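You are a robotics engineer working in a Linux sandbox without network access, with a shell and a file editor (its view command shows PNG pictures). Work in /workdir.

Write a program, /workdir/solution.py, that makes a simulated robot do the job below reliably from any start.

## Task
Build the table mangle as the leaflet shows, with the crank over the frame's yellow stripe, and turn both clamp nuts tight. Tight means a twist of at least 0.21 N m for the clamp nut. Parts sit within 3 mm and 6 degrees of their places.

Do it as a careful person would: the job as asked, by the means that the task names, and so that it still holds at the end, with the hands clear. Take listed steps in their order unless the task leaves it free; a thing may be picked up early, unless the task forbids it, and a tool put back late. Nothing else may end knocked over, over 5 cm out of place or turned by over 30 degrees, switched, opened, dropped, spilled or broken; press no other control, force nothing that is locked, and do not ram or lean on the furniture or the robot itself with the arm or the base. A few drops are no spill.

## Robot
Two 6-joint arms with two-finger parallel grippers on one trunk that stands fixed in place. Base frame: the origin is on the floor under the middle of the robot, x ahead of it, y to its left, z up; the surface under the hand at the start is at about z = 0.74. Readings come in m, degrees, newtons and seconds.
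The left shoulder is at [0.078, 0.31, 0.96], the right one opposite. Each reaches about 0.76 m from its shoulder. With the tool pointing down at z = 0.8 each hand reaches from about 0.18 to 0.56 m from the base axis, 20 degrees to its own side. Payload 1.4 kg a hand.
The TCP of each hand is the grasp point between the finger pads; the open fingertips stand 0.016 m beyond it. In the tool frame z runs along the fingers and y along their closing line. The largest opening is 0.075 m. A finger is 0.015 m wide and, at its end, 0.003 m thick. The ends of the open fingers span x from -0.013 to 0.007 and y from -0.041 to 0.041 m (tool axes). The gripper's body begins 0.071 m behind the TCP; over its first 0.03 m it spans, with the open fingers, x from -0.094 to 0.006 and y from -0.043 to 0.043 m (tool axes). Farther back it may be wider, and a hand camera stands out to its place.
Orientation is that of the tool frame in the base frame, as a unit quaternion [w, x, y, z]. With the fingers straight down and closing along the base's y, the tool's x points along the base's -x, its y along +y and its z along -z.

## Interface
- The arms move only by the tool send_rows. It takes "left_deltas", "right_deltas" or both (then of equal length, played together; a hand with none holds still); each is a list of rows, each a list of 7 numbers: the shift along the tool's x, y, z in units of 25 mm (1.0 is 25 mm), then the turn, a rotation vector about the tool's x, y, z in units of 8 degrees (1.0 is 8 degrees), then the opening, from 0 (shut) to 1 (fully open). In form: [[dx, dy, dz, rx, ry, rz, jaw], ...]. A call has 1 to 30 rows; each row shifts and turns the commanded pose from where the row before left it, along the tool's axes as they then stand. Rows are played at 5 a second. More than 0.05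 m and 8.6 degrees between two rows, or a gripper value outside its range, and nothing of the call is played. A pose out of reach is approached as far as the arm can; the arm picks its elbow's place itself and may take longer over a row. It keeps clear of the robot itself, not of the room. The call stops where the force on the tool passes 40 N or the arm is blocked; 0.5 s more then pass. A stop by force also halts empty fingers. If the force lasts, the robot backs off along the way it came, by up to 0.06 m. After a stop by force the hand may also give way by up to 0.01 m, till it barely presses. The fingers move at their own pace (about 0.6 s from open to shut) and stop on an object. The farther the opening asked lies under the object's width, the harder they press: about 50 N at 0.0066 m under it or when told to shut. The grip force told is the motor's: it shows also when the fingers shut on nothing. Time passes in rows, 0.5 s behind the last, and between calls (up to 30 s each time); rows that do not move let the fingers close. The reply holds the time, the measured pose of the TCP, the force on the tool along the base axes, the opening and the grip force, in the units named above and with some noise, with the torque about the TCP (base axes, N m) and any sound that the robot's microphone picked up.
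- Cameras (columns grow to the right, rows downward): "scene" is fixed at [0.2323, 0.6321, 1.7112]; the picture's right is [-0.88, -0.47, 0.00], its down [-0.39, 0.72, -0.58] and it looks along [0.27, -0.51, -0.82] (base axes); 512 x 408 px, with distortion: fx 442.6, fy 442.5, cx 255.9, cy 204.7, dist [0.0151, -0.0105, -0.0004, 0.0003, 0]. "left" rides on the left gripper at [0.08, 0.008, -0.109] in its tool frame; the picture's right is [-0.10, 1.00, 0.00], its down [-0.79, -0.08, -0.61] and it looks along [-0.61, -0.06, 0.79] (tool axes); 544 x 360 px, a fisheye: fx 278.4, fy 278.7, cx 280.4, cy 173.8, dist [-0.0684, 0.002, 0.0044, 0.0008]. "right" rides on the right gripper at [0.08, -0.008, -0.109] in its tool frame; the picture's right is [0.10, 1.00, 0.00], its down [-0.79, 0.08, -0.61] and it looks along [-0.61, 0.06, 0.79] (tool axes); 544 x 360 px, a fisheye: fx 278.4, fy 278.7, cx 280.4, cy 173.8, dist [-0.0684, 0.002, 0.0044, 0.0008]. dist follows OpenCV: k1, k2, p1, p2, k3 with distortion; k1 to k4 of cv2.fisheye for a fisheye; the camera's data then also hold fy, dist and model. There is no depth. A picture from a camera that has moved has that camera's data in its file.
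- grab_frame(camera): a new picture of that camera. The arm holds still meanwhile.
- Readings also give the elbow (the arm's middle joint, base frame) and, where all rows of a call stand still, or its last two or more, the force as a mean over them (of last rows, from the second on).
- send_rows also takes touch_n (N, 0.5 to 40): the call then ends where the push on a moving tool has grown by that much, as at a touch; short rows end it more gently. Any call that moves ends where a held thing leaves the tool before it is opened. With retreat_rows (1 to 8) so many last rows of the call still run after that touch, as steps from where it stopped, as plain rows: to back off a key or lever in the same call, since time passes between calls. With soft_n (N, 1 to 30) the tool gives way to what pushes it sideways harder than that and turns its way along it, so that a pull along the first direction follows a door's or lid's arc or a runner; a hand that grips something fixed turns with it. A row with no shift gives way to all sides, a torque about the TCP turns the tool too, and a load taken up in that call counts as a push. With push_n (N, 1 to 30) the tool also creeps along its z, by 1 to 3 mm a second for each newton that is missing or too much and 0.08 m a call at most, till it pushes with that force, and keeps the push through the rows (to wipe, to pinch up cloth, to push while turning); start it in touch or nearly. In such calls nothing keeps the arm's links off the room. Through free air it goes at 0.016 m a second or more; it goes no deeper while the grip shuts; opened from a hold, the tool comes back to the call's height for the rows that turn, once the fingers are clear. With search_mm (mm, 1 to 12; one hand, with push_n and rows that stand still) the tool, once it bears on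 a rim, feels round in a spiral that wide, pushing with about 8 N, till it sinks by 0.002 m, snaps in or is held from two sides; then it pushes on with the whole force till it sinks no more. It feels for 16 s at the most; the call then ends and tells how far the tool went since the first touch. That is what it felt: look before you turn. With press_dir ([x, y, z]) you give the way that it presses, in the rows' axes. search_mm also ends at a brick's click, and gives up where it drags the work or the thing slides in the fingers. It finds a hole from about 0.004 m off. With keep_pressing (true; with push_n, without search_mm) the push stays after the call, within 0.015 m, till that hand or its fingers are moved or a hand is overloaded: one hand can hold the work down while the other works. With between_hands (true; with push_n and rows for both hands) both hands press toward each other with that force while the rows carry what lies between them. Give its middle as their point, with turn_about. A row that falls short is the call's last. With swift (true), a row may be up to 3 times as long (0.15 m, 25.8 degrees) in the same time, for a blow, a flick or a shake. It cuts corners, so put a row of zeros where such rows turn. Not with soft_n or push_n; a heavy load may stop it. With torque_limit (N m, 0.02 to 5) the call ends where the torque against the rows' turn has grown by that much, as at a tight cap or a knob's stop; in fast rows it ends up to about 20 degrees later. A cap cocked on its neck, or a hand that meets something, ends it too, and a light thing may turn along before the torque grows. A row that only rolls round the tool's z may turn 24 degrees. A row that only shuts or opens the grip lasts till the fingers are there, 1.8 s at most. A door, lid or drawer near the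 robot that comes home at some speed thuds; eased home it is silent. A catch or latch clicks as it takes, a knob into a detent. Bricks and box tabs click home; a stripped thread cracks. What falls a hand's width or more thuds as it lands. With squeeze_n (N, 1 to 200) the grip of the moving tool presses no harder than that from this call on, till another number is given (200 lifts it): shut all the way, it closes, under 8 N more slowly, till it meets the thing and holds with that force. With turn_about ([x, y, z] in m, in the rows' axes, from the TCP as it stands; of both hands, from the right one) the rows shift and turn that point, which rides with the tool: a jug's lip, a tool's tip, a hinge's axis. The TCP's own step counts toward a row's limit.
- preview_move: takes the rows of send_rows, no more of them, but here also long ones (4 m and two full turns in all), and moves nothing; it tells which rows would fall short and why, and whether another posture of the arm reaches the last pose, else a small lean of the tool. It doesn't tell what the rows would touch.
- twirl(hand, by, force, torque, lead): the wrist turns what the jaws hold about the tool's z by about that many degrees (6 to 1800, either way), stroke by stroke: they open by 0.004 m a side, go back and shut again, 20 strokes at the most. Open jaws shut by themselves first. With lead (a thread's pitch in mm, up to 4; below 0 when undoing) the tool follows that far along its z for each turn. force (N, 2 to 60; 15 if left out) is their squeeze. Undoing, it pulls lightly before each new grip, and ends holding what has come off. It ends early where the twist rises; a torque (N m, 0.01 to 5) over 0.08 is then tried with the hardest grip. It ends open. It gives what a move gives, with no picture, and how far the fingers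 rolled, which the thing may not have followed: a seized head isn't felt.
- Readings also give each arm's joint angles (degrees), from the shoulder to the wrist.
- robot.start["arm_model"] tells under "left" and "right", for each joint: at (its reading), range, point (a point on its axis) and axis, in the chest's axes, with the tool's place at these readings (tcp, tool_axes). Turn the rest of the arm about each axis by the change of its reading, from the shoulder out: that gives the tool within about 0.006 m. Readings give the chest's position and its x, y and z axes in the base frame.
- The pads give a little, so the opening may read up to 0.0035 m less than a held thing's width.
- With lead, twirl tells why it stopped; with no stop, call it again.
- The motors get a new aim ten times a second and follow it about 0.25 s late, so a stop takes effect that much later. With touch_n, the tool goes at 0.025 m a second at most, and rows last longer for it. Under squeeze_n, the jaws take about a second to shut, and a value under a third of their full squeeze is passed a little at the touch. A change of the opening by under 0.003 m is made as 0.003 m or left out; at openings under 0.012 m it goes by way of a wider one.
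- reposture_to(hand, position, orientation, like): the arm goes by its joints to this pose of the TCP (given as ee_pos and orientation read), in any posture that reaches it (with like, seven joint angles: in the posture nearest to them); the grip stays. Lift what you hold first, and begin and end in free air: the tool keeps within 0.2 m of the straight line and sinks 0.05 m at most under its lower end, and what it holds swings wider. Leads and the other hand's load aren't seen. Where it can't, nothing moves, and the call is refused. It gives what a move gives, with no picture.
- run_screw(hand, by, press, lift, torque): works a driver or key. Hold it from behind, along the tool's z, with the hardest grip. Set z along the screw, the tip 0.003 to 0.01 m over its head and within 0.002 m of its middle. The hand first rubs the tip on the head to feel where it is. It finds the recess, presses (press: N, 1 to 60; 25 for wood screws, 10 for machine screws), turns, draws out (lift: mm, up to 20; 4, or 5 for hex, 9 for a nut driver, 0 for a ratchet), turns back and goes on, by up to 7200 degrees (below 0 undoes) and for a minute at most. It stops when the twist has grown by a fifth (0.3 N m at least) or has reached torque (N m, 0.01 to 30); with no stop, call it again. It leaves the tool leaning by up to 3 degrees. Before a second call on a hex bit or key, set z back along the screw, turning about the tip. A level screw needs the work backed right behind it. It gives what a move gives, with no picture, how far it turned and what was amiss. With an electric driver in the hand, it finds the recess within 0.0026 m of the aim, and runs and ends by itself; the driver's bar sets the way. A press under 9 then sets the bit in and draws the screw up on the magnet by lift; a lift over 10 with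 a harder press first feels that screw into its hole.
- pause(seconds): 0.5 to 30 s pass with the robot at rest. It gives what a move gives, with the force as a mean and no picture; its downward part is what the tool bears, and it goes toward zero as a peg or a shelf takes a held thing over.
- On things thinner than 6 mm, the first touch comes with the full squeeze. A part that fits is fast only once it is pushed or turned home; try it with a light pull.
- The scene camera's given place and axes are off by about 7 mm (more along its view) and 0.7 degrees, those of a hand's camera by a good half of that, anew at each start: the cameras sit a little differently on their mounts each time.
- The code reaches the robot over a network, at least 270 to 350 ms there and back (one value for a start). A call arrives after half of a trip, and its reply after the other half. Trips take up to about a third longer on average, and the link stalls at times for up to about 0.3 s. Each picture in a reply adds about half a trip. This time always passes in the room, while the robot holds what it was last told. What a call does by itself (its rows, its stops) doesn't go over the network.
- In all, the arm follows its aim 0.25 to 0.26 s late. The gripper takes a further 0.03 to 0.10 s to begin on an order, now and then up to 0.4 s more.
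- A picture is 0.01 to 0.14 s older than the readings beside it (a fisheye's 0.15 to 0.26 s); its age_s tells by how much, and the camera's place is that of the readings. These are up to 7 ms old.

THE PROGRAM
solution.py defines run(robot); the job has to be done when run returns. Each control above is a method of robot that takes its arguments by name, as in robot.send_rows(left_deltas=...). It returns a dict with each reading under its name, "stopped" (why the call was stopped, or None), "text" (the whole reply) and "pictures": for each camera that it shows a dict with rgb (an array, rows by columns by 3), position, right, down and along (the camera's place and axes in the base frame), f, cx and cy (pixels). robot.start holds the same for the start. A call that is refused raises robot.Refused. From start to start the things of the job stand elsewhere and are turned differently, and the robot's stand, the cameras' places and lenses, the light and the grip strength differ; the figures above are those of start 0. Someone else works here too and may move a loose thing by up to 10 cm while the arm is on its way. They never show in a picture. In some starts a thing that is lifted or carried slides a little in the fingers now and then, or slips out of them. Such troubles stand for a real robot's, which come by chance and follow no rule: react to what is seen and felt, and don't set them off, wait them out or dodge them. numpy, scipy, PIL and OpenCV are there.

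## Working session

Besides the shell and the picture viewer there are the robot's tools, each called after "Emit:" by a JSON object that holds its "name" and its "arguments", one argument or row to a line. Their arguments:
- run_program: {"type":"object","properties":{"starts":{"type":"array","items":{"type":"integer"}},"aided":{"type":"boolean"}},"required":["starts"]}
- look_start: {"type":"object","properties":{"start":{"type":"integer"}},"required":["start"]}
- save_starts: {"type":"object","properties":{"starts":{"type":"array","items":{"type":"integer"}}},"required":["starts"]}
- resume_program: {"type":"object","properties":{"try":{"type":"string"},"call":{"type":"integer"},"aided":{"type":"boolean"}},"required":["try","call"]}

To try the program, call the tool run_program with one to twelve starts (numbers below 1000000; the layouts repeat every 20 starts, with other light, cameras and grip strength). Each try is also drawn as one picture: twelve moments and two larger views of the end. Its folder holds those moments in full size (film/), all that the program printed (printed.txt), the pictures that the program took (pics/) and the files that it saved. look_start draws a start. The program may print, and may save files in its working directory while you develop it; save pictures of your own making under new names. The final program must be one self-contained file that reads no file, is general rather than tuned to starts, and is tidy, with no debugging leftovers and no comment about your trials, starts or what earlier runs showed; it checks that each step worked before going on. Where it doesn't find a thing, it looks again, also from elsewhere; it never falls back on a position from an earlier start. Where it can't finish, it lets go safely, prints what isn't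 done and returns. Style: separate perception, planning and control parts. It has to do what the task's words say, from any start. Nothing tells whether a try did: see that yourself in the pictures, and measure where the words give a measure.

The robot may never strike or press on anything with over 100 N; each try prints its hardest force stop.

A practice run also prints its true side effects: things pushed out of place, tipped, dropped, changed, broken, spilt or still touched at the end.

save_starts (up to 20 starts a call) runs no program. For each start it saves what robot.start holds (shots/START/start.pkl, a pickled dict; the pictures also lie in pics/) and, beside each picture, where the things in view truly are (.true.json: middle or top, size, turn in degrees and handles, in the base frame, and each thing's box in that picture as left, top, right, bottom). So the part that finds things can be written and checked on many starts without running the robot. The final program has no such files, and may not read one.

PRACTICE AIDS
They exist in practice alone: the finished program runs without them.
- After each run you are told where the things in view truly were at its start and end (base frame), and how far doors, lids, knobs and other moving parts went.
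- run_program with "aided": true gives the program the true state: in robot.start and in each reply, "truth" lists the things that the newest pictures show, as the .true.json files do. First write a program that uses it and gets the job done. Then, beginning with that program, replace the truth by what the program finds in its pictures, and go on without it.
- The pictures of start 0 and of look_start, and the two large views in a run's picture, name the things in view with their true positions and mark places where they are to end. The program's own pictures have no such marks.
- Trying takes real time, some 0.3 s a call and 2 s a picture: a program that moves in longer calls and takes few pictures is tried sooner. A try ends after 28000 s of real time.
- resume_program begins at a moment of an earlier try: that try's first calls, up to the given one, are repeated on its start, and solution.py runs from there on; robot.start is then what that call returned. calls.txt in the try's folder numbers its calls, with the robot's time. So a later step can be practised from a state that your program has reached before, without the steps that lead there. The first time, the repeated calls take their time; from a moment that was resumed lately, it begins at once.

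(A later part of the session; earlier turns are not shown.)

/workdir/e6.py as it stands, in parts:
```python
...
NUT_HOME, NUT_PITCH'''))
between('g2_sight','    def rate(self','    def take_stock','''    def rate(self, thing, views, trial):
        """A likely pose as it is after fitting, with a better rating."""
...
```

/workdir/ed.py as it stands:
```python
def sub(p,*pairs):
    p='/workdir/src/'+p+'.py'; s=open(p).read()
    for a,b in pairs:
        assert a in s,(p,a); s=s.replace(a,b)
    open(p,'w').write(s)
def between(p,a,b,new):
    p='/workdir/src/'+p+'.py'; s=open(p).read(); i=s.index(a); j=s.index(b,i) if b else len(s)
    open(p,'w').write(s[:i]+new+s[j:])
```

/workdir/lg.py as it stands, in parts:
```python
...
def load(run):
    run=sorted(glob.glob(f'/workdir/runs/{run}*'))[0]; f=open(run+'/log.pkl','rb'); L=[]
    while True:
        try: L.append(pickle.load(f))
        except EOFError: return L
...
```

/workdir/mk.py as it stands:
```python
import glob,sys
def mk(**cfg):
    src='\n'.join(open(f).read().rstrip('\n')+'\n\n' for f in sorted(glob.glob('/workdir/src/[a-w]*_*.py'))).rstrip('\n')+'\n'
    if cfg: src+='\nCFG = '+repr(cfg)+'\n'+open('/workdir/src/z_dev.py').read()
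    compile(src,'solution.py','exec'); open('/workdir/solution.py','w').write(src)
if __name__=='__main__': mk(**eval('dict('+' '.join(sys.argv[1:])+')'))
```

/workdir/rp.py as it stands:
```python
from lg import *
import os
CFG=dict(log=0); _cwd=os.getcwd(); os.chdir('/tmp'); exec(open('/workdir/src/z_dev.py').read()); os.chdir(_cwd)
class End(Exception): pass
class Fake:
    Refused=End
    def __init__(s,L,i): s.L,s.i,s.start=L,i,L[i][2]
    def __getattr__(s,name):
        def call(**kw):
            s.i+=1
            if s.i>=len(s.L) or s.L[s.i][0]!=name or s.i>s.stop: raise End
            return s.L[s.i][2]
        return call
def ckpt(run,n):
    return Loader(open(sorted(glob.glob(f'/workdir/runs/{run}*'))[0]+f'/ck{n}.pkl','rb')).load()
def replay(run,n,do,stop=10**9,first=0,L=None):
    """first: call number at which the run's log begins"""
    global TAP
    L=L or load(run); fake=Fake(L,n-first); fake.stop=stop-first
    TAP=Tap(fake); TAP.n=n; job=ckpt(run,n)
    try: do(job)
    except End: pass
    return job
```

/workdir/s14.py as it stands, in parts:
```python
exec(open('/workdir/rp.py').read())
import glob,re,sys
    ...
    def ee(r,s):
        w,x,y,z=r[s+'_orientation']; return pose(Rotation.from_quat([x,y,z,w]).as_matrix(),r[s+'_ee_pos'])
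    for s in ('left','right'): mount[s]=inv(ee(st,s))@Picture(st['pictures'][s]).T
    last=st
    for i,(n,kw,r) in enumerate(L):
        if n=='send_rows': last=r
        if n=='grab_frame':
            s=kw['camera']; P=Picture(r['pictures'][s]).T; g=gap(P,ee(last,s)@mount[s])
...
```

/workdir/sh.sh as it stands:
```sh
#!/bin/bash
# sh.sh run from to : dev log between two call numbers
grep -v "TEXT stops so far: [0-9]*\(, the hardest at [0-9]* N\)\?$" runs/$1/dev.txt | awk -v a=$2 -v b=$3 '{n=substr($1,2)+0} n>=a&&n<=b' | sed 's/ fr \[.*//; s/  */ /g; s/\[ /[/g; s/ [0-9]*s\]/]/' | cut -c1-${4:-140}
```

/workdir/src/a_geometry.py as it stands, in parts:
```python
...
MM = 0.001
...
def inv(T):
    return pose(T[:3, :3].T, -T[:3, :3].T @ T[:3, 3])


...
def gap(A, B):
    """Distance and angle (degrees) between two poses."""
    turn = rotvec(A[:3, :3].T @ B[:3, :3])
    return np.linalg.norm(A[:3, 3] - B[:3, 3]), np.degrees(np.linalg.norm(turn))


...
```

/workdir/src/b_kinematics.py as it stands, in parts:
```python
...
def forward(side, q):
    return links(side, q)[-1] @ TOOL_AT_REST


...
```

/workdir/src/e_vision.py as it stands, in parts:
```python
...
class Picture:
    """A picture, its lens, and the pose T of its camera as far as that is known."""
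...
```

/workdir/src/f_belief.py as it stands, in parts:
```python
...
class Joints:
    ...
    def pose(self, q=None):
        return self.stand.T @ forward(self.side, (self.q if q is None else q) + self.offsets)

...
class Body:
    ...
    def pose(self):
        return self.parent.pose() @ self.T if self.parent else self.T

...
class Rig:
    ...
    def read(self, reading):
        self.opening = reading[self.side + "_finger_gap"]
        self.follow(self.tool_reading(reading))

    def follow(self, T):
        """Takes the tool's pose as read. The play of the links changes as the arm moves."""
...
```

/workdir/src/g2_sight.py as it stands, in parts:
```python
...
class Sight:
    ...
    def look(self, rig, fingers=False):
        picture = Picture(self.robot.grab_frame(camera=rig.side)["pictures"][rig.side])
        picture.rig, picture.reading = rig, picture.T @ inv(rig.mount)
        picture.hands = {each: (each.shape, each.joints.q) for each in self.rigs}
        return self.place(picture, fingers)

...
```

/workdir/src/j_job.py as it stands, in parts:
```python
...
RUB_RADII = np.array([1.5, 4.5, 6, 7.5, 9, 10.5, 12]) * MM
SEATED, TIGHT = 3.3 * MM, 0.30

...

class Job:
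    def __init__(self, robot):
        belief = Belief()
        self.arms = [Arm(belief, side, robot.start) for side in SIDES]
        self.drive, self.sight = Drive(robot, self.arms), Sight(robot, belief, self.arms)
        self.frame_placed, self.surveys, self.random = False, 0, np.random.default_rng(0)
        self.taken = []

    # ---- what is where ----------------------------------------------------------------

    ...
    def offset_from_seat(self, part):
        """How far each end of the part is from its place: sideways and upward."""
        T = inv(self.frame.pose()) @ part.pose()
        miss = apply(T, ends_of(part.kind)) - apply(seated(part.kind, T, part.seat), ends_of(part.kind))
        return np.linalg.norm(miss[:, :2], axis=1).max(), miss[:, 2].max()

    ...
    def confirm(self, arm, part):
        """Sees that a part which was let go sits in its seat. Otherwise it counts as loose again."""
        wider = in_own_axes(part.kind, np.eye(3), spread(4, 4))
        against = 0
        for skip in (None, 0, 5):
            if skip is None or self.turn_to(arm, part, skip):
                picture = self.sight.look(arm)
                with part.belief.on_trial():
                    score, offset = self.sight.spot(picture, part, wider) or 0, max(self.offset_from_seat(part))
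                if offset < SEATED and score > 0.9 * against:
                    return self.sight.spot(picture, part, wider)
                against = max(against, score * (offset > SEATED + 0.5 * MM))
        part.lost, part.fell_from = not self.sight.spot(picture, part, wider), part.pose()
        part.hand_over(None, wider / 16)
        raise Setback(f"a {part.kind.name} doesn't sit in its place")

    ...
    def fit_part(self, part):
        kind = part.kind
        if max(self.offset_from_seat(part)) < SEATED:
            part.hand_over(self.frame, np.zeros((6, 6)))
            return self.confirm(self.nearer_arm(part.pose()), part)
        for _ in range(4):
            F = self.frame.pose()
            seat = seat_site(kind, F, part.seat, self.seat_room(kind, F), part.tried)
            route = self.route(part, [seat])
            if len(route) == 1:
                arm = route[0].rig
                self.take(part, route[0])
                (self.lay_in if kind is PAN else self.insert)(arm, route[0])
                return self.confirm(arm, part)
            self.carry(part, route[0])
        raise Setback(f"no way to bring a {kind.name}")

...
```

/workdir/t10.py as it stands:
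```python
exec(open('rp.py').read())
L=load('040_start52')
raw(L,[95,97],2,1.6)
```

View /workdir/v/a.png

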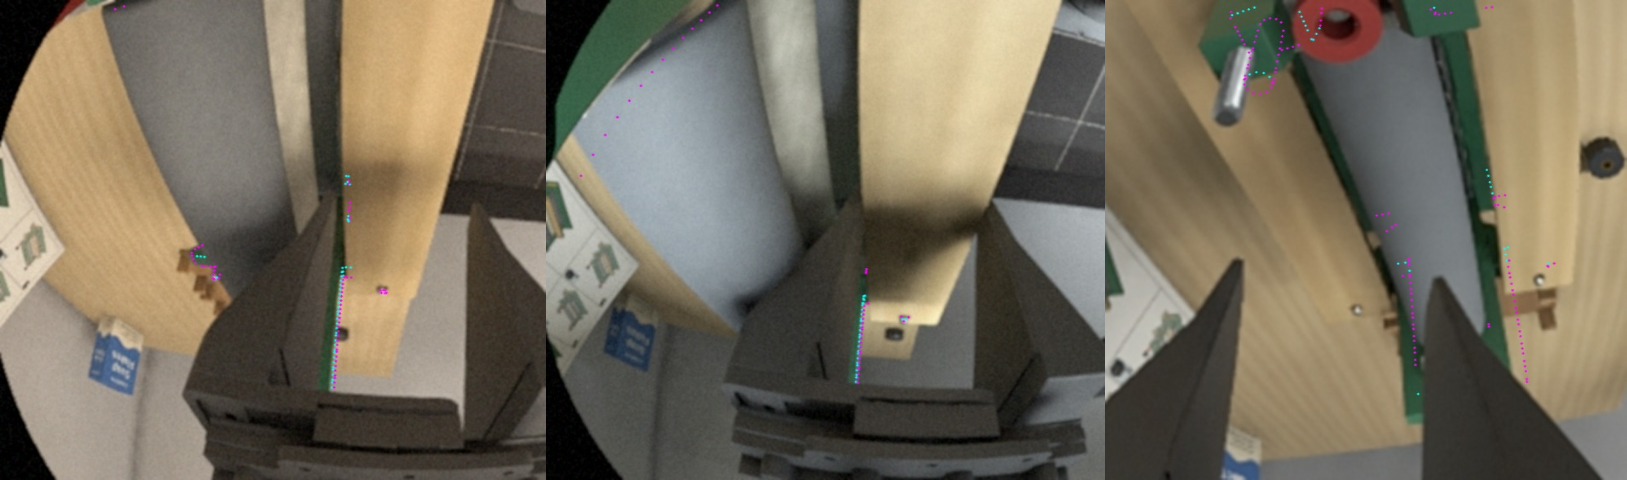

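```bash
cd /workdir; python - <<'EOF'
exec(open('/workdir/rp.py').read())
L=load('045_start52'); st=load('040_start52')[0][2]
def ee(r,s):
    w,x,y,z=r[s+'_orientation']; return pose(Rotation.from_quat([x,y,z,w]).as_matrix(),r[s+'_ee_pos'])
mount={s:inv(ee(st,s))@Picture(st['pictures'][s]).T for s in ('left','right')}
out=[]
for i,(n,kw,r) in enumerate(L):
    if n=='send_rows': last=r; lk=kw
    if n=='grab_frame' and i>0:
        s=kw['camera']; P=Picture(r['pictures'][s]).T; g=gap(P,ee(last,s)@mount[s])
        if g[0]>.0026 or g[1]>.35 or i+268 in(625,627,629): print(i+268,round(g[0]*1e3,1),round(g[1],2),r['pictures'][s]['age_s'],np.round(np.array(lk.get(s+'_deltas',[[0]*7]))[-3:,:6],2).tolist(), last['text'][:60].replace('\n','|'))
EOF
```

```text
320 1.7 0.35 0.222 [[0.06, 0.1, 0.02, -0.03, 0.01, -0.47], [0.04, 0.09, 0.02, -0.03, 0.01, -0.44], [0.03, 0.09, 0.02, -0.03, 0.01, -0.43]] time: 956.5|left_ee_pos: [0.3044, 0.3551, 0.9838]|left_orien
340 2.7 0.03 0.22 [[-0.27, -0.2, -0.02, -0.13, 0.41, 0.26], [-0.22, -0.16, -0.05, -0.13, 0.36, 0.23], [-0.2, -0.14, -0.07, -0.13, 0.33, 0.21]] time: 1033.8|left_ee_pos: [0.3081, 0.4328, 1.0557]|left_orie
348 2.8 0.04 0.212 [[0.04, 0.01, 0.0, 0.01, -0.05, -0.09]] time: 1053.7|left_ee_pos: [0.3082, 0.4329, 1.0562]|left_orie
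355 2.9 0.12 0.231 [[-0.52, 0.22, 0.63, 0.1, -0.09, 0.07], [-0.46, 0.18, 0.59, 0.09, -0.08, 0.07], [-0.42, 0.16, 0.58, 0.08, -0.08, 0.06]] time: 1073.2|left_ee_pos: [0.3084, 0.4331, 1.0569]|left_orie
360 2.6 0.07 0.216 [[0.32, -0.03, -0.31, 0.0, -0.0, 0.0], [0.32, -0.03, -0.31, 0.0, -0.0, 0.0], [0.32, -0.03, -0.31, 0.0, -0.0, 0.0]] time: 1084.2|left_ee_pos: [0.3085, 0.4331, 1.0571]|left_orie
396 2.7 0.05 0.211 [[-0.37, 0.22, 0.65, 0.08, -0.08, 0.06], [-0.35, 0.19, 0.65, 0.07, -0.08, 0.06], [-0.32, 0.17, 0.65, 0.07, -0.08, 0.06]] time: 1202.0|left_ee_pos: [0.3086, 0.4338, 1.0571]|left_orie
401 2.7 0.11 0.243 [[0.27, -0.03, -0.36, 0.0, -0.0, 0.0], [0.27, -0.03, -0.36, 0.0, -0.0, 0.0], [0.27, -0.03, -0.36, 0.0, -0.0, 0.0]] time: 1213.0|left_ee_pos: [0.3087, 0.4338, 1.0573]|left_orie
408 2.7 0.1 0.236 [[-0.22, -0.03, -0.39, 0.0, -0.0, 0.0], [-0.22, -0.03, -0.39, 0.0, -0.0, 0.0], [-0.22, -0.03, -0.39, 0.0, -0.0, 0.0]] time: 1232.0|left_ee_pos: [0.3087, 0.4338, 1.0576]|left_orie
410 2.9 0.06 0.225 [[-0.49, 0.21, 0.63, 0.09, -0.09, 0.07], [-0.44, 0.17, 0.59, 0.08, -0.08, 0.06], [-0.4, 0.14, 0.57, 0.07, -0.08, 0.06]] time: 1237.3|left_ee_pos: [0.3087, 0.4339, 1.0576]|left_orie
625 2.5 0.18 0.212 [[-0.13, -0.02, -0.56, 0.03, -0.0, -0.02], [-0.14, 0.03, -0.44, -0.0, -0.0, 0.0], [-0.14, 0.03, -0.44, -0.0, -0.0, 0.0]] time: 1862.1|left_ee_pos: [0.3097, 0.4325, 1.0575]|left_orie
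627 5.8 1.67 0.216 [[0.22, 0.33, -0.74, 0.19, -0.1, 0.61], [0.21, 0.26, -0.55, 0.14, -0.09, 0.47], [0.17, 0.18, -0.38, 0.1, -0.07, 0.33]] time: 1866.3|left_ee_pos: [0.3097, 0.4325, 1.0575]|left_orie
629 0.4 0.3 0.213 [[0.05, 0.15, -0.19, 0.15, -0.14, 0.45], [0.04, 0.12, -0.17, 0.12, -0.14, 0.4], [0.03, 0.1, -0.15, 0.1, -0.13, 0.36]] time: 1870.9|left_ee_pos: [0.3097, 0.4325, 1.0575]|left_orie
640 2.0 0.36 0.233 [[0.09, 0.1, 0.02, -0.03, 0.02, -0.48], [0.07, 0.1, 0.02, -0.03, 0.02, -0.44], [0.06, 0.1, 0.03, -0.03, 0.02, -0.43]] time: 1896.4|left_ee_pos: [0.3114, 0.3474, 0.9832]|left_orie
649 1.5 0.35 0.229 [[-0.12, -0.05, 0.08, -0.03, -0.16, -0.44], [-0.11, -0.05, 0.07, -0.02, -0.15, -0.41], [-0.11, -0.05, 0.07, -0.01, -0.14, -0.39]] time: 1921.5|left_ee_pos: [0.3086, 0.4319, 1.054]|left_orien
```

```bash
cd /workdir; cat > e7.py <<'EOF'
from ed import *
sub('g2_sight',('''        picture = Picture(self.robot.grab_frame(camera=rig.side)["pictures"][rig.side])
        picture.rig, picture.reading = rig, picture.T @ inv(rig.mount)
''','''        """Takes a picture. It is older than its reading, so it is taken anew if the hand was still moving."""
        for _ in range(3):
            picture = Picture(self.robot.grab_frame(camera=rig.side)["pictures"][rig.side])
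            picture.rig, picture.reading = rig, picture.T @ inv(rig.mount)
            moved = np.greater(gap(forward(rig.side, rig.joints.q), picture.reading), (3.3 * MM, 0.5)).any()
            rig.follow(picture.reading)
            if not moved:
                break
'''))
sub('j_job',('SEATED, TIGHT = 3.3 * MM, 0.30','TIGHT = 0.30'),
('''class Job:
''','''def seat_tolerance(kind):
    """A part that has missed its seat rests at the height of the entry; one well under that is in."""
    return np.clip((kind.entry - kind.seats[0][2, 3]) / 2, 3.3 * MM, 5 * MM)


class Job:
'''),
('''        against = 0
''','''        tolerance, against = seat_tolerance(part.kind), 0
'''),
('offset < SEATED and','offset < tolerance and'),('(offset > SEATED + 0.5 * MM)','(offset > tolerance + 0.5 * MM)'),
('max(self.offset_from_seat(part)) < SEATED:','max(self.offset_from_seat(part)) < seat_tolerance(kind):'))
EOF
python e7.py; ./sh.sh 040_start68 94 108 170 | grep -v "spot . frame";echo; ./sh.sh 040_start68 180 192 170 | grep -v "spot . frame"; echo; ./sh.sh 040_start68 215 232 170 | grep -v "spot . frame"; echo; ./sh.sh 040_start58 248 272 170 | grep -v "spot . frame"; echo; ./sh.sh 040_start41 57 68 170 | grep -v "spot . frame"
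```

```text
[94] turn_to left frame
[96] ===== fit_part drip pan
[96] offset [560.6 -11.4] ends [328.5 -51. -12.1] [376. -12.4 -11.8] [477.6 -234.9 -11.8] [525.1 -196.4 -11.4]
[96] take drip pan left (6, -8, 0) cost 4.6
[99] spot l drip pan True sc 0.59 n 527 su 4.7 mo [-1.6 -6.1 1.8 -0.3 0.2 0.1] / sc 0.60 n 529 su 1.5 err [3.1 3.3 1.5]
[102] align 2 calls, miss [-1.4 -1.2 -4.1]
[102] SETBACK the fingers didn't get round a drip pan
[102] ===== fit_part drip pan
[102] offset [566.6 -10.1] ends [333.8 -53.9 -11.1] [381.3 -15.3 -10.6] [482.9 -237.8 -10.6] [530.5 -199.2 -10.1]
[102] take drip pan left (6, -8, 0) cost 11.3
[104] spot l drip pan True sc 0.66 n 539 su 1.8 err [3.1 3.4 1.9]
[107] align 2 calls, miss [0.6 -1.5 0.7]
[108] jaws left 53.0 F 17.1

[180] spot l crank roller True sc 0.44 n 128 su 0.6 / sc 0.45 n 127 su 0.5 
[181] spot r crank roller True sc 0.52 n 163 su 1.4 / sc 0.53 n 166 su 0.7 
[182] rest [-3. -2.6 -8. ] [-2.3 -2.6 -5.4]
[184] home [-4.3 -2.8 8.2] [4.8 -2.1 18.7]
[184] slide_down False [-4.3 -2.8 71.4] [4.8 -2.1 81.9]
[186] turn_to right crank roller
[187] spot l crank roller True sc 0.21 n 128 su 2.7 / sc 0.48 n 131 su 1.0 mo [0. 2.9 1. 0.3 -0.2 4.6] 
[188] spot r crank roller True sc 0.55 n 139 su 2.5 
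[188] SETBACK a pose is out of reach
[188] put_aside left
[189] set_down left left (0, 3, 0) cost 0.3

[215] rest [-4.1 3. -7.3] [-3.9 3. -9.5]
[219] rest [-0.9 0.7 3.3] [0.6 0.8 3.3]
[220] home [-1.6 0.3 4.1] [0.2 0.3 3. ]
[221] spot l crank roller True sc 0.33 n 165 su 3.4 mo [-0.6 0.1 0.1 0.1 0. -1.3] / sc 0.61 n 166 su 0.8 mo [-0.6 -1.3 0.3 3.7 0.3 -3.9] 
[221] offset [6.9 13. ] ends [1.2 6.8 13. ] [1.8 -1.6 -1.5]
[223] turn_to right crank roller
[225] spot l crank roller False sc 0.16 n 159 su 2.5 / sc 0.27 n 157 su 1.3 mo [-2.9 -3.7 1. 0.7 -0.7 -4.5] 
[225] SETBACK a crank roller has shifted in the fingers
[225] put_aside left
[226] set_down left left (8, 18, 0) cost 0.2
[230] spot l crank roller True sc 0.36 n 160 su 1.6 / sc 0.47 n 164 su 3.3 mo [0.8 12.4 0.4 0.1 -0.5 8.6] 
[231] lower [7.2 2.9 1.5]
[231] let_go left

[250] spot l pressure roller True sc 0.35 n 252 su 0.9 / sc 0.32 n 254 su 0.1 err [0.6 -1.8 -0.8]
[251] align 1 calls, miss [-0.3 -0.5 0.9] [-0.2 -0.5 0.3]
[252] spot l pressure roller True sc 0.35 n 252 su 0.3 / sc 0.35 n 254 su 0.0 err [0.5 -2. -0.8]
[253] rest [-0.9 4.1 -12.7] [-1.3 4. -7.9]
[255] home [1.3 1.6 4.2] [0.8 1.6 6.6]
[257] home [0.5 1.3 19.6] [0.3 1.3 18.6]
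[257] slide_down False [0.5 1.3 22.6] [0.3 1.3 21.6]
[258] turn_to right pressure roller
[260] spot l pressure roller False sc 0.10 n 252 su 1.1 / sc 0.21 n 206 su 2.5 mo [3.5 1.6 -0.6 0. 16. 1.8] err [1.1 -1.3 -1.1]
[260] SETBACK a pressure roller has shifted in the fingers
[260] put_aside left
[261] set_down left left (30, 0, 0) cost 0.8
[263] spot l pressure roller False sc 0.10 n 252 su 0.4 / sc 0.37 n 176 su 2.5 mo [-0.6 2.6 -1.2 0. 16.8 1.5] err [3.6 -0.2 -0.3]
[264] lower [2.4 1.4 14. ]
[265] SETBACK something lies where a pressure roller was to be set down
[265] put_aside left
[265] set_down left left (30, 0, 0) cost 0.6
[267] spot l pressure roller True sc 0.10 n 248 su 0.6 / sc 0.55 n 231 su 1.8 mo [-0. 0. 0.2 -0. 12.9 -0.3] err [2.9 -0.6 -0.3]
[268] lower [-0.5 -0.2 -0.3]
[268] let_go left
[270] jaws left 44.8 F 0.0
[272] spot l pressure roller True sc 0.73 n 152 su 1.3 err [4.2 -2. -0.5]
[272] ===== fit_part pressure roller
[272] offset [546.9 -100.3] ends [-539.1 92.3 -100.3] [-470.2 -67.5 -100.5]
[272] take pressure roller left (10, 0, 0) cost 3.5

[58] spot r bearing block True sc 0.56 n 95 su 0.7 err [2.7 0.8 -0.6]
[58] ===== carry clamp nut left (15, 0, 0) cost 0.6
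[58] take clamp nut left (15, 0, 0) cost 0.6
[61] spot l clamp nut True sc 0.50 n 141 su 0.7 / sc 0.50 n 140 su 0.5 err [-1.6 1.3 0.6]
[63] jaws left 0.0 F 39.2
[63] SETBACK the fingers didn't close on a clamp nut
[65] jaws left 16.0 F 0.0
[65] survey
```

```bash
cd /workdir; python mk.py "do='print(job.build())'"; cp -r src bak/src_046; df -h /workdir | tail -1
```

```text
/dev/vda        252G  9.2G   72G  12% /
```

Emit:
{"name": "run_program", "arguments": {
  "starts": [75,60,62,64,65,66,67,69,70,71],
  "aided": true
}}

```text
start 75: the program ran to its end; ended at 2480 s after 853 calls; force stops 0; side effects: none; picture: runs/046_start75/film.png
truly, at the start (base frame, m): mangle frame middle [0.51, 0.115, 0.836], turned -175.0 degrees; crank roller middle [0.482, 0.358, 0.759], turned 2.0 degrees; pressure roller middle [0.447, 0.446, 0.766], turned 2.0 degrees; drip pan middle [0.473, 0.574, 0.75], turned 22.0 degrees; mangle top bar middle [0.591, -0.146, 0.768], turned 161.0 degrees; bearing block middle [0.309, 0.21, 0.753], turned 139.0 degrees; feed board middle [0.479, -0.262, 0.758], turned -22.0 degrees; rubber spring middle [0.28, 0.096, 0.748], turned -1.0 degrees; bearing block middle [0.35, -0.067, 0.753], turned 27.0 degrees; feed board middle [0.507, -0.193, 0.758], turned -22.0 degrees; rubber spring middle [0.574, 0.257, 0.748], turned 52.0 degrees; clamp nut middle [0.333, 0.102, 0.747], turned -170.0 degrees; clamp nut middle [0.318, 0.008, 0.747], turned -138.0 degrees; roller rest middle [0.448, 0.411, 0.754], turned -88.0 degrees; ribbed board middle [0.511, -0.184, 0.747], turned -112.0 degrees
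truly, at the end (base frame, m): mangle frame middle [0.427, 0.108, 0.836], turned 99.0 degrees; crank roller middle [0.439, 0.143, 0.81], turned 99.0 degrees; pressure roller middle [0.426, 0.109, 0.86], turned -81.0 degrees; drip pan middle [0.427, 0.109, 0.762], turned -82.0 degrees; mangle top bar middle [0.426, 0.107, 0.922], turned -81.0 degrees; bearing block middle [0.41, 0.217, 0.885], turned -81.0 degrees; feed board middle [0.482, 0.117, 0.826], turned 99.0 degrees; rubber spring middle [0.442, -0.001, 0.898], turned -64.0 degrees; bearing block middle [0.442, -0.001, 0.885], turned -81.0 degrees; feed board middle [0.37, 0.1, 0.826], turned 99.0 degrees; clamp nut middle [0.465, 0.003, 0.923], turned 167.0 degrees; clamp nut middle [0.389, 0.214, 0.923], turned -157.0 degrees; roller rest middle [0.447, 0.409, 0.754], turned -89.0 degrees; ribbed board middle [0.511, -0.184, 0.747], turned -112.0 degrees
[66 206s] STOPPED stopped in row 24 (right hand): the arm was blocked; the commanded pose is now the measure
[80 252s] STOPPED stopped in row 24 (right hand): the arm was blocked; the commanded pose is now the measure
[97 313s] STOPPED stopped in row 30 (left hand): the arm was blocked; the commanded pose is now the measured
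[116 372s] STOPPED stopped in row 20 (left hand): the arm was blocked; the commanded pose is now the measured
[135 427s] STOPPED stopped in row 12 (left hand): the arm was blocked; the commanded pose is now the measured
[181 562s] SETBACK something lies where a crank roller was to be set down
[267 820s] SETBACK a crank roller doesn't go in
[466 1406s] SETBACK the fingers didn't get round a feed board
[472 1417s] SETBACK a feed board isn't where it was
[495 1465s] NOTE feed 0.95/0.31,0.28 3,13 BAD
[499 1487s] SETBACK a feed board has moved
[755 2221s] SETBACK the fingers didn't close on a clamp nut
[822 2412s] STOPPED stopped in row 2 (right hand): the held thing left the tool; the commanded pose is now the
[822 2412s] SETBACK the fingers didn't close on a clamp nut
None
[853 2480s] NOTE fitted 12 tight 2
[853 2480s] end, cpu 107

start 60: the program ran to its end; ended at 1757 s after 601 calls; force stops 0; side effects: none; picture: runs/046_start60/film.png
truly, at the start (base frame, m): mangle frame middle [0.555, 0.059, 0.836], turned -93.0 degrees; crank roller middle [0.548, 0.279, 0.759], turned 8.0 degrees; pressure roller middle [0.503, 0.362, 0.766], turned 8.0 degrees; drip pan middle [0.616, 0.486, 0.75], turned 22.0 degrees; mangle top bar middle [0.573, -0.191, 0.766], turned 5.0 degrees; bearing block middle [0.343, 0.248, 0.753], turned 43.0 degrees; feed board middle [0.515, -0.384, 0.758], turned 12.0 degrees; rubber spring middle [0.488, -0.118, 0.748], turned -55.0 degrees; bearing block middle [0.359, 0.038, 0.753], turned -136.0 degrees; feed board middle [0.499, -0.311, 0.758], turned 12.0 degrees; rubber spring middle [0.426, 0.033, 0.748], turned 116.0 degrees; clamp nut middle [0.371, -0.098, 0.747], turned -85.0 degrees; clamp nut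 middle [0.327, -0.163, 0.747], turned -124.0 degrees; ribbed board middle [0.497, -0.301, 0.747], turned -78.0 degrees; roller rest middle [0.508, 0.327, 0.754], turned -82.0 degrees
truly, at the end (base frame, m): mangle frame middle [0.437, 0.045, 0.836], turned -89.0 degrees; crank roller middle [0.42, 0.011, 0.81], turned -89.0 degrees; pressure roller middle [0.436, 0.045, 0.86], turned -89.0 degrees; drip pan middle [0.436, 0.045, 0.762], turned -89.0 degrees; mangle top bar middle [0.437, 0.045, 0.922], turned 91.0 degrees; bearing block middle [0.435, 0.155, 0.885], turned 91.0 degrees; feed board middle [0.492, 0.045, 0.826], turned 91.0 degrees; rubber spring middle [0.436, -0.066, 0.898], turned -76.0 degrees; bearing block middle [0.437, -0.066, 0.885], turned 91.0 degrees; feed board middle [0.38, 0.044, 0.826], turned 91.0 degrees; clamp nut middle [0.414, 0.155, 0.923], turned 10.0 degrees; clamp nut middle [0.46, -0.065, 0.923], turned -119.0 degrees; roller rest middle [0.508, 0.327, 0.754], turned -82.0 degrees; ribbed board middle [0.497, -0.301, 0.747], turned -78.0 degrees
[113 327s] SETBACK the fingers didn't get round a drip pan
None
[601 1756s] NOTE fitted 12 tight 2
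[601 1756s] end, cpu 77

start 62: the program ran to its end; ended at 2727 s after 938 calls; force stops 0; side effects: none; picture: runs/046_start62/film.png
truly, at the start (base frame, m): mangle frame middle [0.602, -0.082, 0.836], turned -95.0 degrees; crank roller middle [0.609, 0.181, 0.759], turned 0.0 degrees; pressure roller middle [0.577, 0.27, 0.766], turned 0.0 degrees; drip pan middle [0.552, 0.423, 0.75], turned 7.0 degrees; mangle top bar middle [0.534, -0.305, 0.768], turned -11.0 degrees; bearing block middle [0.38, -0.03, 0.753], turned 138.0 degrees; feed board middle [0.555, -0.477, 0.758], turned -14.0 degrees; rubber spring middle [0.387, 0.068, 0.748], turned 57.0 degrees; bearing block middle [0.438, 0.088, 0.753], turned -153.0 degrees; feed board middle [0.572, -0.404, 0.758], turned -14.0 degrees; rubber spring middle [0.393, -0.19, 0.748], turned 69.0 degrees; clamp nut middle [0.463, -0.061, 0.747], turned 127.0 degrees; clamp nut middle [0.417, -0.329, 0.747], turned -67.0 degrees; ribbed board middle [0.575, -0.394, 0.747], turned -104.0 degrees; roller rest middle [0.577, 0.235, 0.754], turned -90.0 degrees
truly, at the end (base frame, m): mangle frame middle [0.423, 0.009, 0.836], turned -92.0 degrees; crank roller middle [0.405, -0.022, 0.81], turned -92.0 degrees; pressure roller middle [0.423, 0.009, 0.86], turned -92.0 degrees; drip pan middle [0.422, 0.009, 0.762], turned -91.0 degrees; mangle top bar middle [0.423, 0.009, 0.922], turned 89.0 degrees; bearing block middle [0.42, -0.101, 0.885], turned 88.0 degrees; feed board middle [0.48, 0.007, 0.826], turned 88.0 degrees; bearing block middle [0.426, 0.119, 0.885], turned -92.0 degrees; feed board middle [0.366, 0.009, 0.826], turned 88.0 degrees; rubber spring middle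 [0.42, -0.102, 0.898], turned -72.0 degrees; clamp nut middle [0.442, -0.102, 0.923], turned 116.0 degrees; clamp nut middle [0.404, 0.119, 0.923], turned -2.0 degrees; ribbed board middle [0.575, -0.394, 0.747], turned -104.0 degrees
[149 432s] STOPPED stopped in row 14 (right hand): the arm was blocked; the commanded pose is now the measure
[314 917s] STOPPED stopped in row 13 (right hand): the held thing left the tool; the commanded pose is now th
[314 917s] SETBACK the right arm was stopped: stopped in row 13 (right hand): the held thing left the tool; t
[338 974s] NOTE rubbe 1.11/1.08? lie1 1,1,108° BAD
[342 989s] NOTE rubbe 1.15/1.11? lie1 2,1,-11° BAD
[438 1308s] SETBACK a rubber spring doesn't go in
[454 1356s] SETBACK the fingers didn't close on a rubber spring
[472 1395s] NOTE rubbe 1.35/1.34 lie1 2,-0,-90° BAD
[548 1625s] SETBACK a rubber spring doesn't go in
None
[938 2727s] NOTE fitted 12 tight 2
[938 2727s] end, cpu 135

start 64: the program ran to its end; ended at 1724 s after 589 calls; force stops 0; side effects: none; picture: runs/046_start64/film.png
truly, at the start (base frame, m): mangle frame middle [0.529, -0.039, 0.836], turned -91.0 degrees; crank roller middle [0.513, 0.185, 0.759], turned -7.0 degrees; pressure roller middle [0.412, 0.462, 0.76], turned -16.0 degrees; drip pan middle [0.384, 0.363, 0.75], turned -4.0 degrees; mangle top bar middle [0.497, -0.277, 0.765], turned -166.0 degrees; bearing block middle [0.328, -0.135, 0.753], turned -105.0 degrees; feed board middle [0.525, -0.49, 0.758], turned 8.0 degrees; rubber spring middle [0.285, -0.197, 0.748], turned 72.0 degrees; bearing block middle [0.401, -0.082, 0.753], turned 16.0 degrees; feed board middle [0.514, -0.416, 0.758], turned 8.0 degrees; rubber spring middle [0.33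, -0.32, 0.748], turned -130.0 degrees; clamp nut middle [0.311, -0.395, 0.747], turned -135.0 degrees; clamp nut middle [0.288, -0.039, 0.747], turned 44.0 degrees; roller rest middle [0.487, 0.242, 0.754], turned -97.0 degrees; ribbed board middle [0.513, -0.406, 0.747], turned -82.0 degrees
truly, at the end (base frame, m): mangle frame middle [0.437, -0.006, 0.836], turned -91.0 degrees; crank roller middle [0.419, -0.037, 0.81], turned -91.0 degrees; pressure roller middle [0.437, -0.005, 0.86], turned -91.0 degrees; drip pan middle [0.436, -0.007, 0.762], turned -91.0 degrees; mangle top bar middle [0.437, -0.007, 0.922], turned -91.0 degrees; bearing block middle [0.439, 0.104, 0.885], turned -91.0 degrees; feed board middle [0.494, -0.008, 0.826], turned 89.0 degrees; rubber spring middle [0.44, 0.104, 0.898], turned 130.0 degrees; bearing block middle [0.436, -0.117, 0.885], turned 89.0 degrees; feed board middle [0.38, -0.006, 0.826], turned 89.0 degrees; rubber spring middle [0.436, -0.117, 0.898], turned -132.0 degrees; clamp nut middle [0.457, -0.117, 0.923], turned -168.0 degrees; clamp nut middle [0.417, 0.104, 0.923], turned 70.0 degrees; ribbed board middle [0.513, -0.406, 0.747], turned -82.0 degrees; roller rest middle [0.487, 0.242, 0.754], turned -97.0 degrees
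[83 242s] STOPPED stopped in row 4 (left hand): the held thing left the tool; the commanded pose is now the 
[83 242s] SETBACK the left arm was stopped: stopped in row 4 (left hand): the held thing left the tool; the 
[252 725s] SETBACK a rubber spring isn't where it was
None
[589 1724s] NOTE fitted 12 tight 2
[589 1724s] end, cpu 88

start 65: the program ran to its end; ended at 2079 s after 712 calls; force stops 0; side effects: none; picture: runs/046_start65/film.png
truly, at the start (base frame, m): mangle frame middle [0.516, -0.036, 0.836], turned -87.0 degrees; crank roller middle [0.475, 0.178, 0.759], turned 3.0 degrees; pressure roller middle [0.437, 0.264, 0.766], turned 3.0 degrees; drip pan middle [0.491, 0.427, 0.75], turned 41.0 degrees; mangle top bar middle [0.485, -0.244, 0.767], turned 176.0 degrees; bearing block middle [0.309, 0.082, 0.753], turned 46.0 degrees; feed board middle [0.567, -0.445, 0.758], turned -2.0 degrees; rubber spring middle [0.288, 0.183, 0.748], turned 129.0 degrees; bearing block middle [0.369, -0.04, 0.753], turned -92.0 degrees; feed board middle [0.569, -0.37, 0.758], turned -2.0 degrees; rubber spring middle [0.382, -0.111, 0.748], turned 63.0 degrees; clamp nut middle [0.32, -0.192, 0.747], turned -20.0 degrees; clamp nut middle [0.314, -0.124, 0.747], turned -176.0 degrees; roller rest middle [0.439, 0.229, 0.754], turned -87.0 degrees; ribbed board middle [0.57, -0.36, 0.747], turned -92.0 degrees
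truly, at the end (base frame, m): mangle frame middle [0.433, -0.006, 0.836], turned -91.0 degrees; crank roller middle [0.415, -0.039, 0.81], turned -91.0 degrees; pressure roller middle [0.433, -0.006, 0.86], turned -91.0 degrees; drip pan middle [0.432, -0.005, 0.762], turned -91.0 degrees; mangle top bar middle [0.433, -0.005, 0.922], turned -91.0 degrees; feed board middle [0.489, -0.007, 0.826], turned 89.0 degrees; bearing block middle [0.431, -0.117, 0.885], turned -91.0 degrees; feed board middle [0.376, -0.005, 0.826], turned 89.0 degrees; rubber spring middle [0.43, -0.116, 0.898], turned 34.0 degrees; clamp nut middle [0.452, -0.117, 0.923], turned -18.0 degrees; clamp nut middle [0.413, 0.104, 0.923], turned -166.0 degrees; roller rest middle [0.439, 0.229, 0.754], turned -87.0 degrees; ribbed board middle [0.57, -0.36, 0.747], turned -92.0 degrees
[39 108s] NOTE beari 0.74/0.64,0.56?? 7,1 BAD
[293 874s] STOPPED stopped in row 12 (right hand): the held thing left the tool; the commanded pose is now th
[293 874s] SETBACK the right arm was stopped: stopped in row 12 (right hand): the held thing left the tool; t
[325 936s] NOTE feed 1.09/0.80,0.33 10,1 BAD
[356 1036s] STOPPED stopped in row 11 (right hand): the held thing left the tool; the commanded pose is now th
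[356 1036s] SETBACK the right arm was stopped: stopped in row 11 (right hand): the held thing left the tool; t
[603 1755s] STOPPED stopped in row 1 (right hand): the held thing left the tool; the commanded pose is now the
[607 1770s] STOPPED stopped in row 13 (right hand): the held thing left the tool; the commanded pose is now th
[607 1770s] SETBACK the right arm was stopped: stopped in row 13 (right hand): the held thing left the tool; t
None
[712 2079s] NOTE fitted 12 tight 2
[712 2079s] end, cpu 134

start 66: the program ran to its end; ended at 1781 s after 636 calls; force stops 0; side effects: none; picture: runs/046_start66/film.png
truly, at the start (base frame, m): mangle frame middle [0.566, 0.066, 0.836], turned -89.0 degrees; crank roller middle [0.48, 0.29, 0.759], turned 3.0 degrees; pressure roller middle [0.442, 0.377, 0.766], turned 3.0 degrees; drip pan middle [0.57, 0.484, 0.75], turned -16.0 degrees; mangle top bar middle [0.596, -0.18, 0.768], turned -175.0 degrees; bearing block middle [0.408, 0.073, 0.753], turned 108.0 degrees; feed board middle [0.563, -0.35, 0.758], turned 1.0 degrees; rubber spring middle [0.394, -0.063, 0.748], turned -116.0 degrees; bearing block middle [0.354, 0.143, 0.753], turned -146.0 degrees; feed board middle [0.561, -0.275, 0.758], turned 1.0 degrees; rubber spring middle [0.328, -0.131, 0.748], turned 26.0 degrees; clamp nut middle [0.417, -0.173, 0.747], turned -140.0 degrees; clamp nut middle [0.409, 0.0, 0.747], turned -4.0 degrees; roller rest middle [0.444, 0.342, 0.754], turned -87.0 degrees; ribbed board middle [0.561, -0.265, 0.747], turned -89.0 degrees
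truly, at the end (base frame, m): mangle frame middle [0.423, 0.062, 0.836], turned -89.0 degrees; crank roller middle [0.406, 0.03, 0.81], turned -89.0 degrees; pressure roller middle [0.423, 0.062, 0.86], turned -89.0 degrees; drip pan middle [0.422, 0.062, 0.762], turned -89.0 degrees; mangle top bar middle [0.422, 0.062, 0.922], turned -89.0 degrees; bearing block middle [0.425, -0.049, 0.885], turned 91.0 degrees; feed board middle [0.479, 0.063, 0.826], turned 91.0 degrees; rubber spring middle [0.424, -0.048, 0.898], turned -107.0 degrees; bearing block middle [0.422, 0.172, 0.885], turned -89.0 degrees; feed board middle [0.366, 0.06, 0.826], turned 91.0 degrees; clamp nut middle [0.399, 0.171, 0.923], turned -160.0 degrees; clamp nut middle [0.446, -0.048, 0.923], turned -26.0 degrees; roller rest middle [0.444, 0.341, 0.754], turned -87.0 degrees; ribbed board middle [0.561, -0.265, 0.747], turned -89.0 degrees
None
[636 1781s] NOTE fitted 12 tight 2
[636 1781s] end, cpu 83

start 67: the program ran to its end; ended at 1888 s after 651 calls; force stops 0; side effects: none; picture: runs/046_start67/film.png
truly, at the start (base frame, m): mangle frame middle [0.59, -0.055, 0.836], turned -94.0 degrees; crank roller middle [0.483, 0.15, 0.759], turned -2.0 degrees; pressure roller middle [0.453, 0.239, 0.766], turned -2.0 degrees; drip pan middle [0.457, 0.427, 0.75], turned -19.0 degrees; mangle top bar middle [0.522, -0.284, 0.768], turned -9.0 degrees; bearing block middle [0.291, 0.092, 0.753], turned 89.0 degrees; feed board middle [0.475, -0.465, 0.758], turned -1.0 degrees; rubber spring middle [0.443, -0.047, 0.748], turned -62.0 degrees; bearing block middle [0.367, -0.028, 0.753], turned 152.0 degrees; feed board middle [0.477, -0.39, 0.758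], turned -1.0 degrees; rubber spring middle [0.352, -0.219, 0.748], turned -79.0 degrees; clamp nut middle [0.398, -0.093, 0.747], turned -89.0 degrees; clamp nut middle [0.293, -0.24, 0.747], turned 127.0 degrees; roller rest middle [0.452, 0.204, 0.754], turned -92.0 degrees; ribbed board middle [0.477, -0.38, 0.747], turned -91.0 degrees
truly, at the end (base frame, m): mangle frame middle [0.435, -0.02, 0.836], turned -91.0 degrees; crank roller middle [0.414, -0.051, 0.815], turned -91.0 degrees; pressure roller middle [0.434, -0.019, 0.86], turned -91.0 degrees; drip pan middle [0.434, -0.019, 0.762], turned -91.0 degrees; mangle top bar middle [0.434, -0.021, 0.922], turned 89.0 degrees; bearing block middle [0.437, 0.09, 0.885], turned 89.0 degrees; feed board middle [0.491, -0.022, 0.826], turned 89.0 degrees; rubber spring middle [0.431, -0.131, 0.898], turned -102.0 degrees; bearing block middle [0.432, -0.131, 0.885], turned 89.0 degrees; feed board middle [0.378, -0.019, 0.826], turned 89.0 degrees; rubber spring middle [0.437, 0.091, 0.898], turned 26.0 degrees; clamp nut middle [0.415, 0.09, 0.923], turned -79.0 degrees; clamp nut middle [0.454, -0.131, 0.923], turned 88.0 degrees; ribbed board middle [0.477, -0.38, 0.747], turned -91.0 degrees; roller rest middle [0.452, 0.204, 0.754], turned -92.0 degrees
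[46 135s] SETBACK a bearing block has moved
[78 212s] SETBACK a clamp nut isn't where it was
None
[651 1888s] NOTE fitted 12 tight 2
[651 1888s] end, cpu 88

start 69: the program ran to its end; ended at 1968 s after 696 calls; force stops 0; side effects: none; picture: runs/046_start69/film.png
truly, at the start (base frame, m): mangle frame middle [0.532, -0.087, 0.836], turned -80.0 degrees; crank roller middle [0.514, 0.122, 0.759], turned 0.0 degrees; pressure roller middle [0.48, 0.21, 0.766], turned 0.0 degrees; drip pan middle [0.537, 0.384, 0.75], turned -114.0 degrees; mangle top bar middle [0.511, -0.362, 0.768], turned -171.0 degrees; bearing block middle [0.353, -0.123, 0.753], turned 81.0 degrees; feed board middle [0.445, -0.53, 0.758], turned 4.0 degrees; rubber spring middle [0.32, -0.059, 0.748], turned -98.0 degrees; bearing block middle [0.314, -0.269, 0.753], turned -174.0 degrees; feed board middle [0.439, -0.455, 0.758], turned 4.0 degrees; rubber spring middle [0.486, -0.283, 0.748], turned 26.0 degrees; clamp nut middle [0.326, 0.039, 0.747], turned 102.0 degrees; clamp nut middle [0.317, -0.215, 0.747], turned 48.0 degrees; ribbed board middle [0.438, -0.445, 0.747], turned -86.0 degrees; roller rest middle [0.481, 0.175, 0.754], turned -90.0 degrees
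truly, at the end (base frame, m): mangle frame middle [0.433, -0.044, 0.836], turned -90.0 degrees; crank roller middle [0.416, -0.076, 0.81], turned -90.0 degrees; pressure roller middle [0.433, -0.044, 0.86], turned -90.0 degrees; drip pan middle [0.433, -0.044, 0.762], turned 90.0 degrees; mangle top bar middle [0.432, -0.045, 0.922], turned -90.0 degrees; bearing block middle [0.433, 0.066, 0.885], turned -90.0 degrees; feed board middle [0.49, -0.045, 0.826], turned 90.0 degrees; bearing block middle [0.433, -0.155, 0.885], turned -90.0 degrees; feed board middle [0.377, -0.045, 0.826], turned 90.0 degrees; rubber spring middle [0.433, -0.154, 0.898], turned 27.0 degrees; clamp nut middle [0.411, 0.066, 0.923], turned 103.0 degrees; clamp nut middle [0.456, -0.154, 0.923], turned 12.0 degrees; ribbed board middle [0.438, -0.445, 0.747], turned -86.0 degrees; roller rest middle [0.48, 0.176, 0.754], turned -89.0 degrees
[95 280s] STOPPED stopped in row 5 (left hand): the held thing left the tool; the commanded pose is now the 
[95 280s] SETBACK the left arm was stopped: stopped in row 5 (left hand): the held thing left the tool; the 
[278 799s] SETBACK a rubber spring isn't where it was
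[652 1858s] SETBACK the fingers didn't close on a clamp nut
None
[696 1968s] NOTE fitted 12 tight 2
[696 1968s] end, cpu 99

start 70: the program ran to its end; ended at 2273 s after 808 calls; force stops 0; side effects: wj nut1 on the floor; picture: runs/046_start70/film.png
truly, at the start (base frame, m): mangle frame middle [0.592, 0.01, 0.836], turned -80.0 degrees; crank roller middle [0.467, 0.227, 0.759], turned 0.0 degrees; pressure roller middle [0.434, 0.315, 0.766], turned 0.0 degrees; drip pan middle [0.509, 0.471, 0.75], turned -69.0 degrees; mangle top bar middle [0.556, -0.224, 0.768], turned 2.0 degrees; bearing block middle [0.344, 0.082, 0.753], turned -6.0 degrees; feed board middle [0.56, -0.42, 0.758], turned 11.0 degrees; rubber spring middle [0.389, -0.251, 0.748], turned -9.0 degrees; bearing block middle [0.426, -0.132, 0.753], turned 69.0 degrees; feed board middle [0.545, -0.346, 0.758], turned 11.0 degrees; rubber spring middle [0.359, -0.342, 0.748], turned 130.0 degrees; clamp nut middle [0.436, 0.04, 0.747], turned -133.0 degrees; clamp nut middle [0.354, -0.036, 0.747], turned 107.0 degrees; roller rest middle [0.434, 0.28, 0.754], turned -90.0 degrees; ribbed board middle [0.543, -0.336, 0.747], turned -79.0 degrees
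truly, at the end (base frame, m): mangle frame middle [0.438, 0.014, 0.836], turned -90.0 degrees; crank roller middle [0.421, -0.019, 0.81], turned -90.0 degrees; pressure roller middle [0.439, 0.014, 0.86], turned -90.0 degrees; drip pan middle [0.438, 0.014, 0.762], turned -90.0 degrees; mangle top bar middle [0.438, 0.014, 0.922], turned 90.0 degrees; bearing block middle [0.438, 0.124, 0.885], turned 90.0 degrees; feed board middle [0.494, 0.014, 0.826], turned 90.0 degrees; bearing block middle [0.439, -0.097, 0.885], turned 90.0 degrees; feed board middle [0.381, 0.013, 0.826], turned 90.0 degrees; rubber spring middle [0.438, -0.097, 0.898], turned 144.0 degrees; clamp nut middle [0.461, -0.096, 0.929], turned -135.0 degrees; clamp nut middle [0.273, 0.026, 0.007], turned 122.0 degrees; roller rest middle [0.434, 0.28, 0.754], turned -90.0 degrees; ribbed board middle [0.543, -0.336, 0.747], turned -79.0 degrees
[63 178s] SETBACK a clamp nut isn't where it was set down
[86 230s] NOTE clamp 0.00/0.31,0.23?? LOST
[96 262s] NOTE clamp 0.00/0.32,0.18?? LOST
[96 262s] SETBACK not found: clamp nut
[122 326s] NOTE clamp 0.00/0.30,0.30?? LOST
[131 354s] NOTE clamp 0.00/0.31,0.30?? LOST
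[131 354s] SETBACK not found: clamp nut
[158 425s] NOTE clamp 0.00/0.31,0.30?? LOST
[167 453s] NOTE clamp 0.00/0.23,0.18?? LOST
[167 453s] SETBACK not found: clamp nut
[194 523s] NOTE clamp 0.00/0.30,0.29?? LOST
[203 551s] NOTE clamp 0.49/0.35?? lie1 722,7,67° BAD
[209 576s] SETBACK a clamp nut isn't where it was
[234 629s] NOTE clamp 0.00/0.28?? lie1 LOST
[242 652s] NOTE clamp 0.49/0.31,0.24?? 302,1 BAD
[515 1448s] STOPPED stopped in row 6 (right hand): the held thing left the tool; the commanded pose is now the
[515 1448s] SETBACK the right arm was stopped: stopped in row 6 (right hand): the held thing left the tool; th
[616 1714s] SETBACK a clamp nut isn't where it was
[640 1765s] NOTE clamp 0.00/0.24,0.23?? LOST
[648 1798s] NOTE clamp 0.00/0.32,0.24?? LOST
[648 1798s] SETBACK not found: clamp nut
[674 1868s] NOTE clamp 0.00/0.27,0.25?? LOST
[681 1896s] NOTE clamp 0.00/0.15,0.15 LOST
[681 1896s] SETBACK not found: clamp nut
[708 1970s] NOTE clamp 0.00/0.27,0.24?? LOST
[717 2001s] NOTE clamp 0.00/0.35,0.35?? LOST
[717 2001s] SETBACK not found: clamp nut
[742 2068s] NOTE clamp 0.00/0.32,0.22?? LOST
[749 2094s] NOTE clamp 0.00/0.20,0.15 LOST
[749 2094s] SETBACK not found: clamp nut
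[776 2166s] NOTE clamp 0.00/0.19,0.15 LOST
[776 2166s] SETBACK not found: clamp nut
[800 2230s] NOTE clamp 0.00/0.25,0.24?? LOST
[807 2258s] NOTE clamp 0.00/0.28,0.22?? LOST
[807 2258s] SETBACK not found: clamp nut
not found: clamp nut
[808 2273s] NOTE fitted 11 tight 0
[808 2273s] end, cpu 351

start 71: the program ran to its end; ended at 1827 s after 620 calls; force stops 0; side effects: none; picture: runs/046_start71/film.png
truly, at the start (base frame, m): mangle frame middle [0.553, -0.055, 0.836], turned -99.0 degrees; crank roller middle [0.497, 0.193, 0.759], turned 2.0 degrees; pressure roller middle [0.461, 0.281, 0.766], turned 2.0 degrees; drip pan middle [0.509, 0.451, 0.75], turned -47.0 degrees; mangle top bar middle [0.543, -0.336, 0.768], turned -3.0 degrees; bearing block middle [0.277, -0.009, 0.753], turned -152.0 degrees; feed board middle [0.534, -0.496, 0.758], turned -3.0 degrees; rubber spring middle [0.377, 0.004, 0.748], turned 9.0 degrees; bearing block middle [0.349, 0.054, 0.753], turned 10.0 degrees; feed board middle [0.538, -0.421, 0.758], turned -3.0 degrees; rubber spring middle [0.364, -0.08, 0.748], turned 121.0 degrees; clamp nut middle [0.417, -0.055, 0.747], turned -150.0 degrees; clamp nut middle [0.311, -0.103, 0.747], turned 41.0 degrees; roller rest middle [0.462, 0.246, 0.754], turned -88.0 degrees; ribbed board middle [0.539, -0.411, 0.747], turned -93.0 degrees
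truly, at the end (base frame, m): mangle frame middle [0.419, -0.005, 0.836], turned -91.0 degrees; crank roller middle [0.401, -0.037, 0.81], turned -91.0 degrees; pressure roller middle [0.42, -0.005, 0.86], turned -91.0 degrees; drip pan middle [0.418, -0.005, 0.762], turned -91.0 degrees; mangle top bar middle [0.42, -0.006, 0.922], turned 89.0 degrees; bearing block middle [0.418, -0.116, 0.885], turned 89.0 degrees; feed board middle [0.476, -0.005, 0.826], turned 89.0 degrees; bearing block middle [0.421, 0.105, 0.885], turned 89.0 degrees; feed board middle [0.362, -0.005, 0.826], turned 89.0 degrees; rubber spring middle [0.419, -0.115, 0.898], turned 70.0 degrees; clamp nut middle [0.398, 0.105, 0.923], turned -147.0 degrees; clamp nut middle [0.44, -0.115, 0.923], turned 60.0 degrees; ribbed board middle [0.539, -0.411, 0.747], turned -93.0 degrees; roller rest middle [0.463, 0.246, 0.754], turned -88.0 degrees
None
[620 1827s] NOTE fitted 12 tight 2
[620 1827s] end, cpu 79
```

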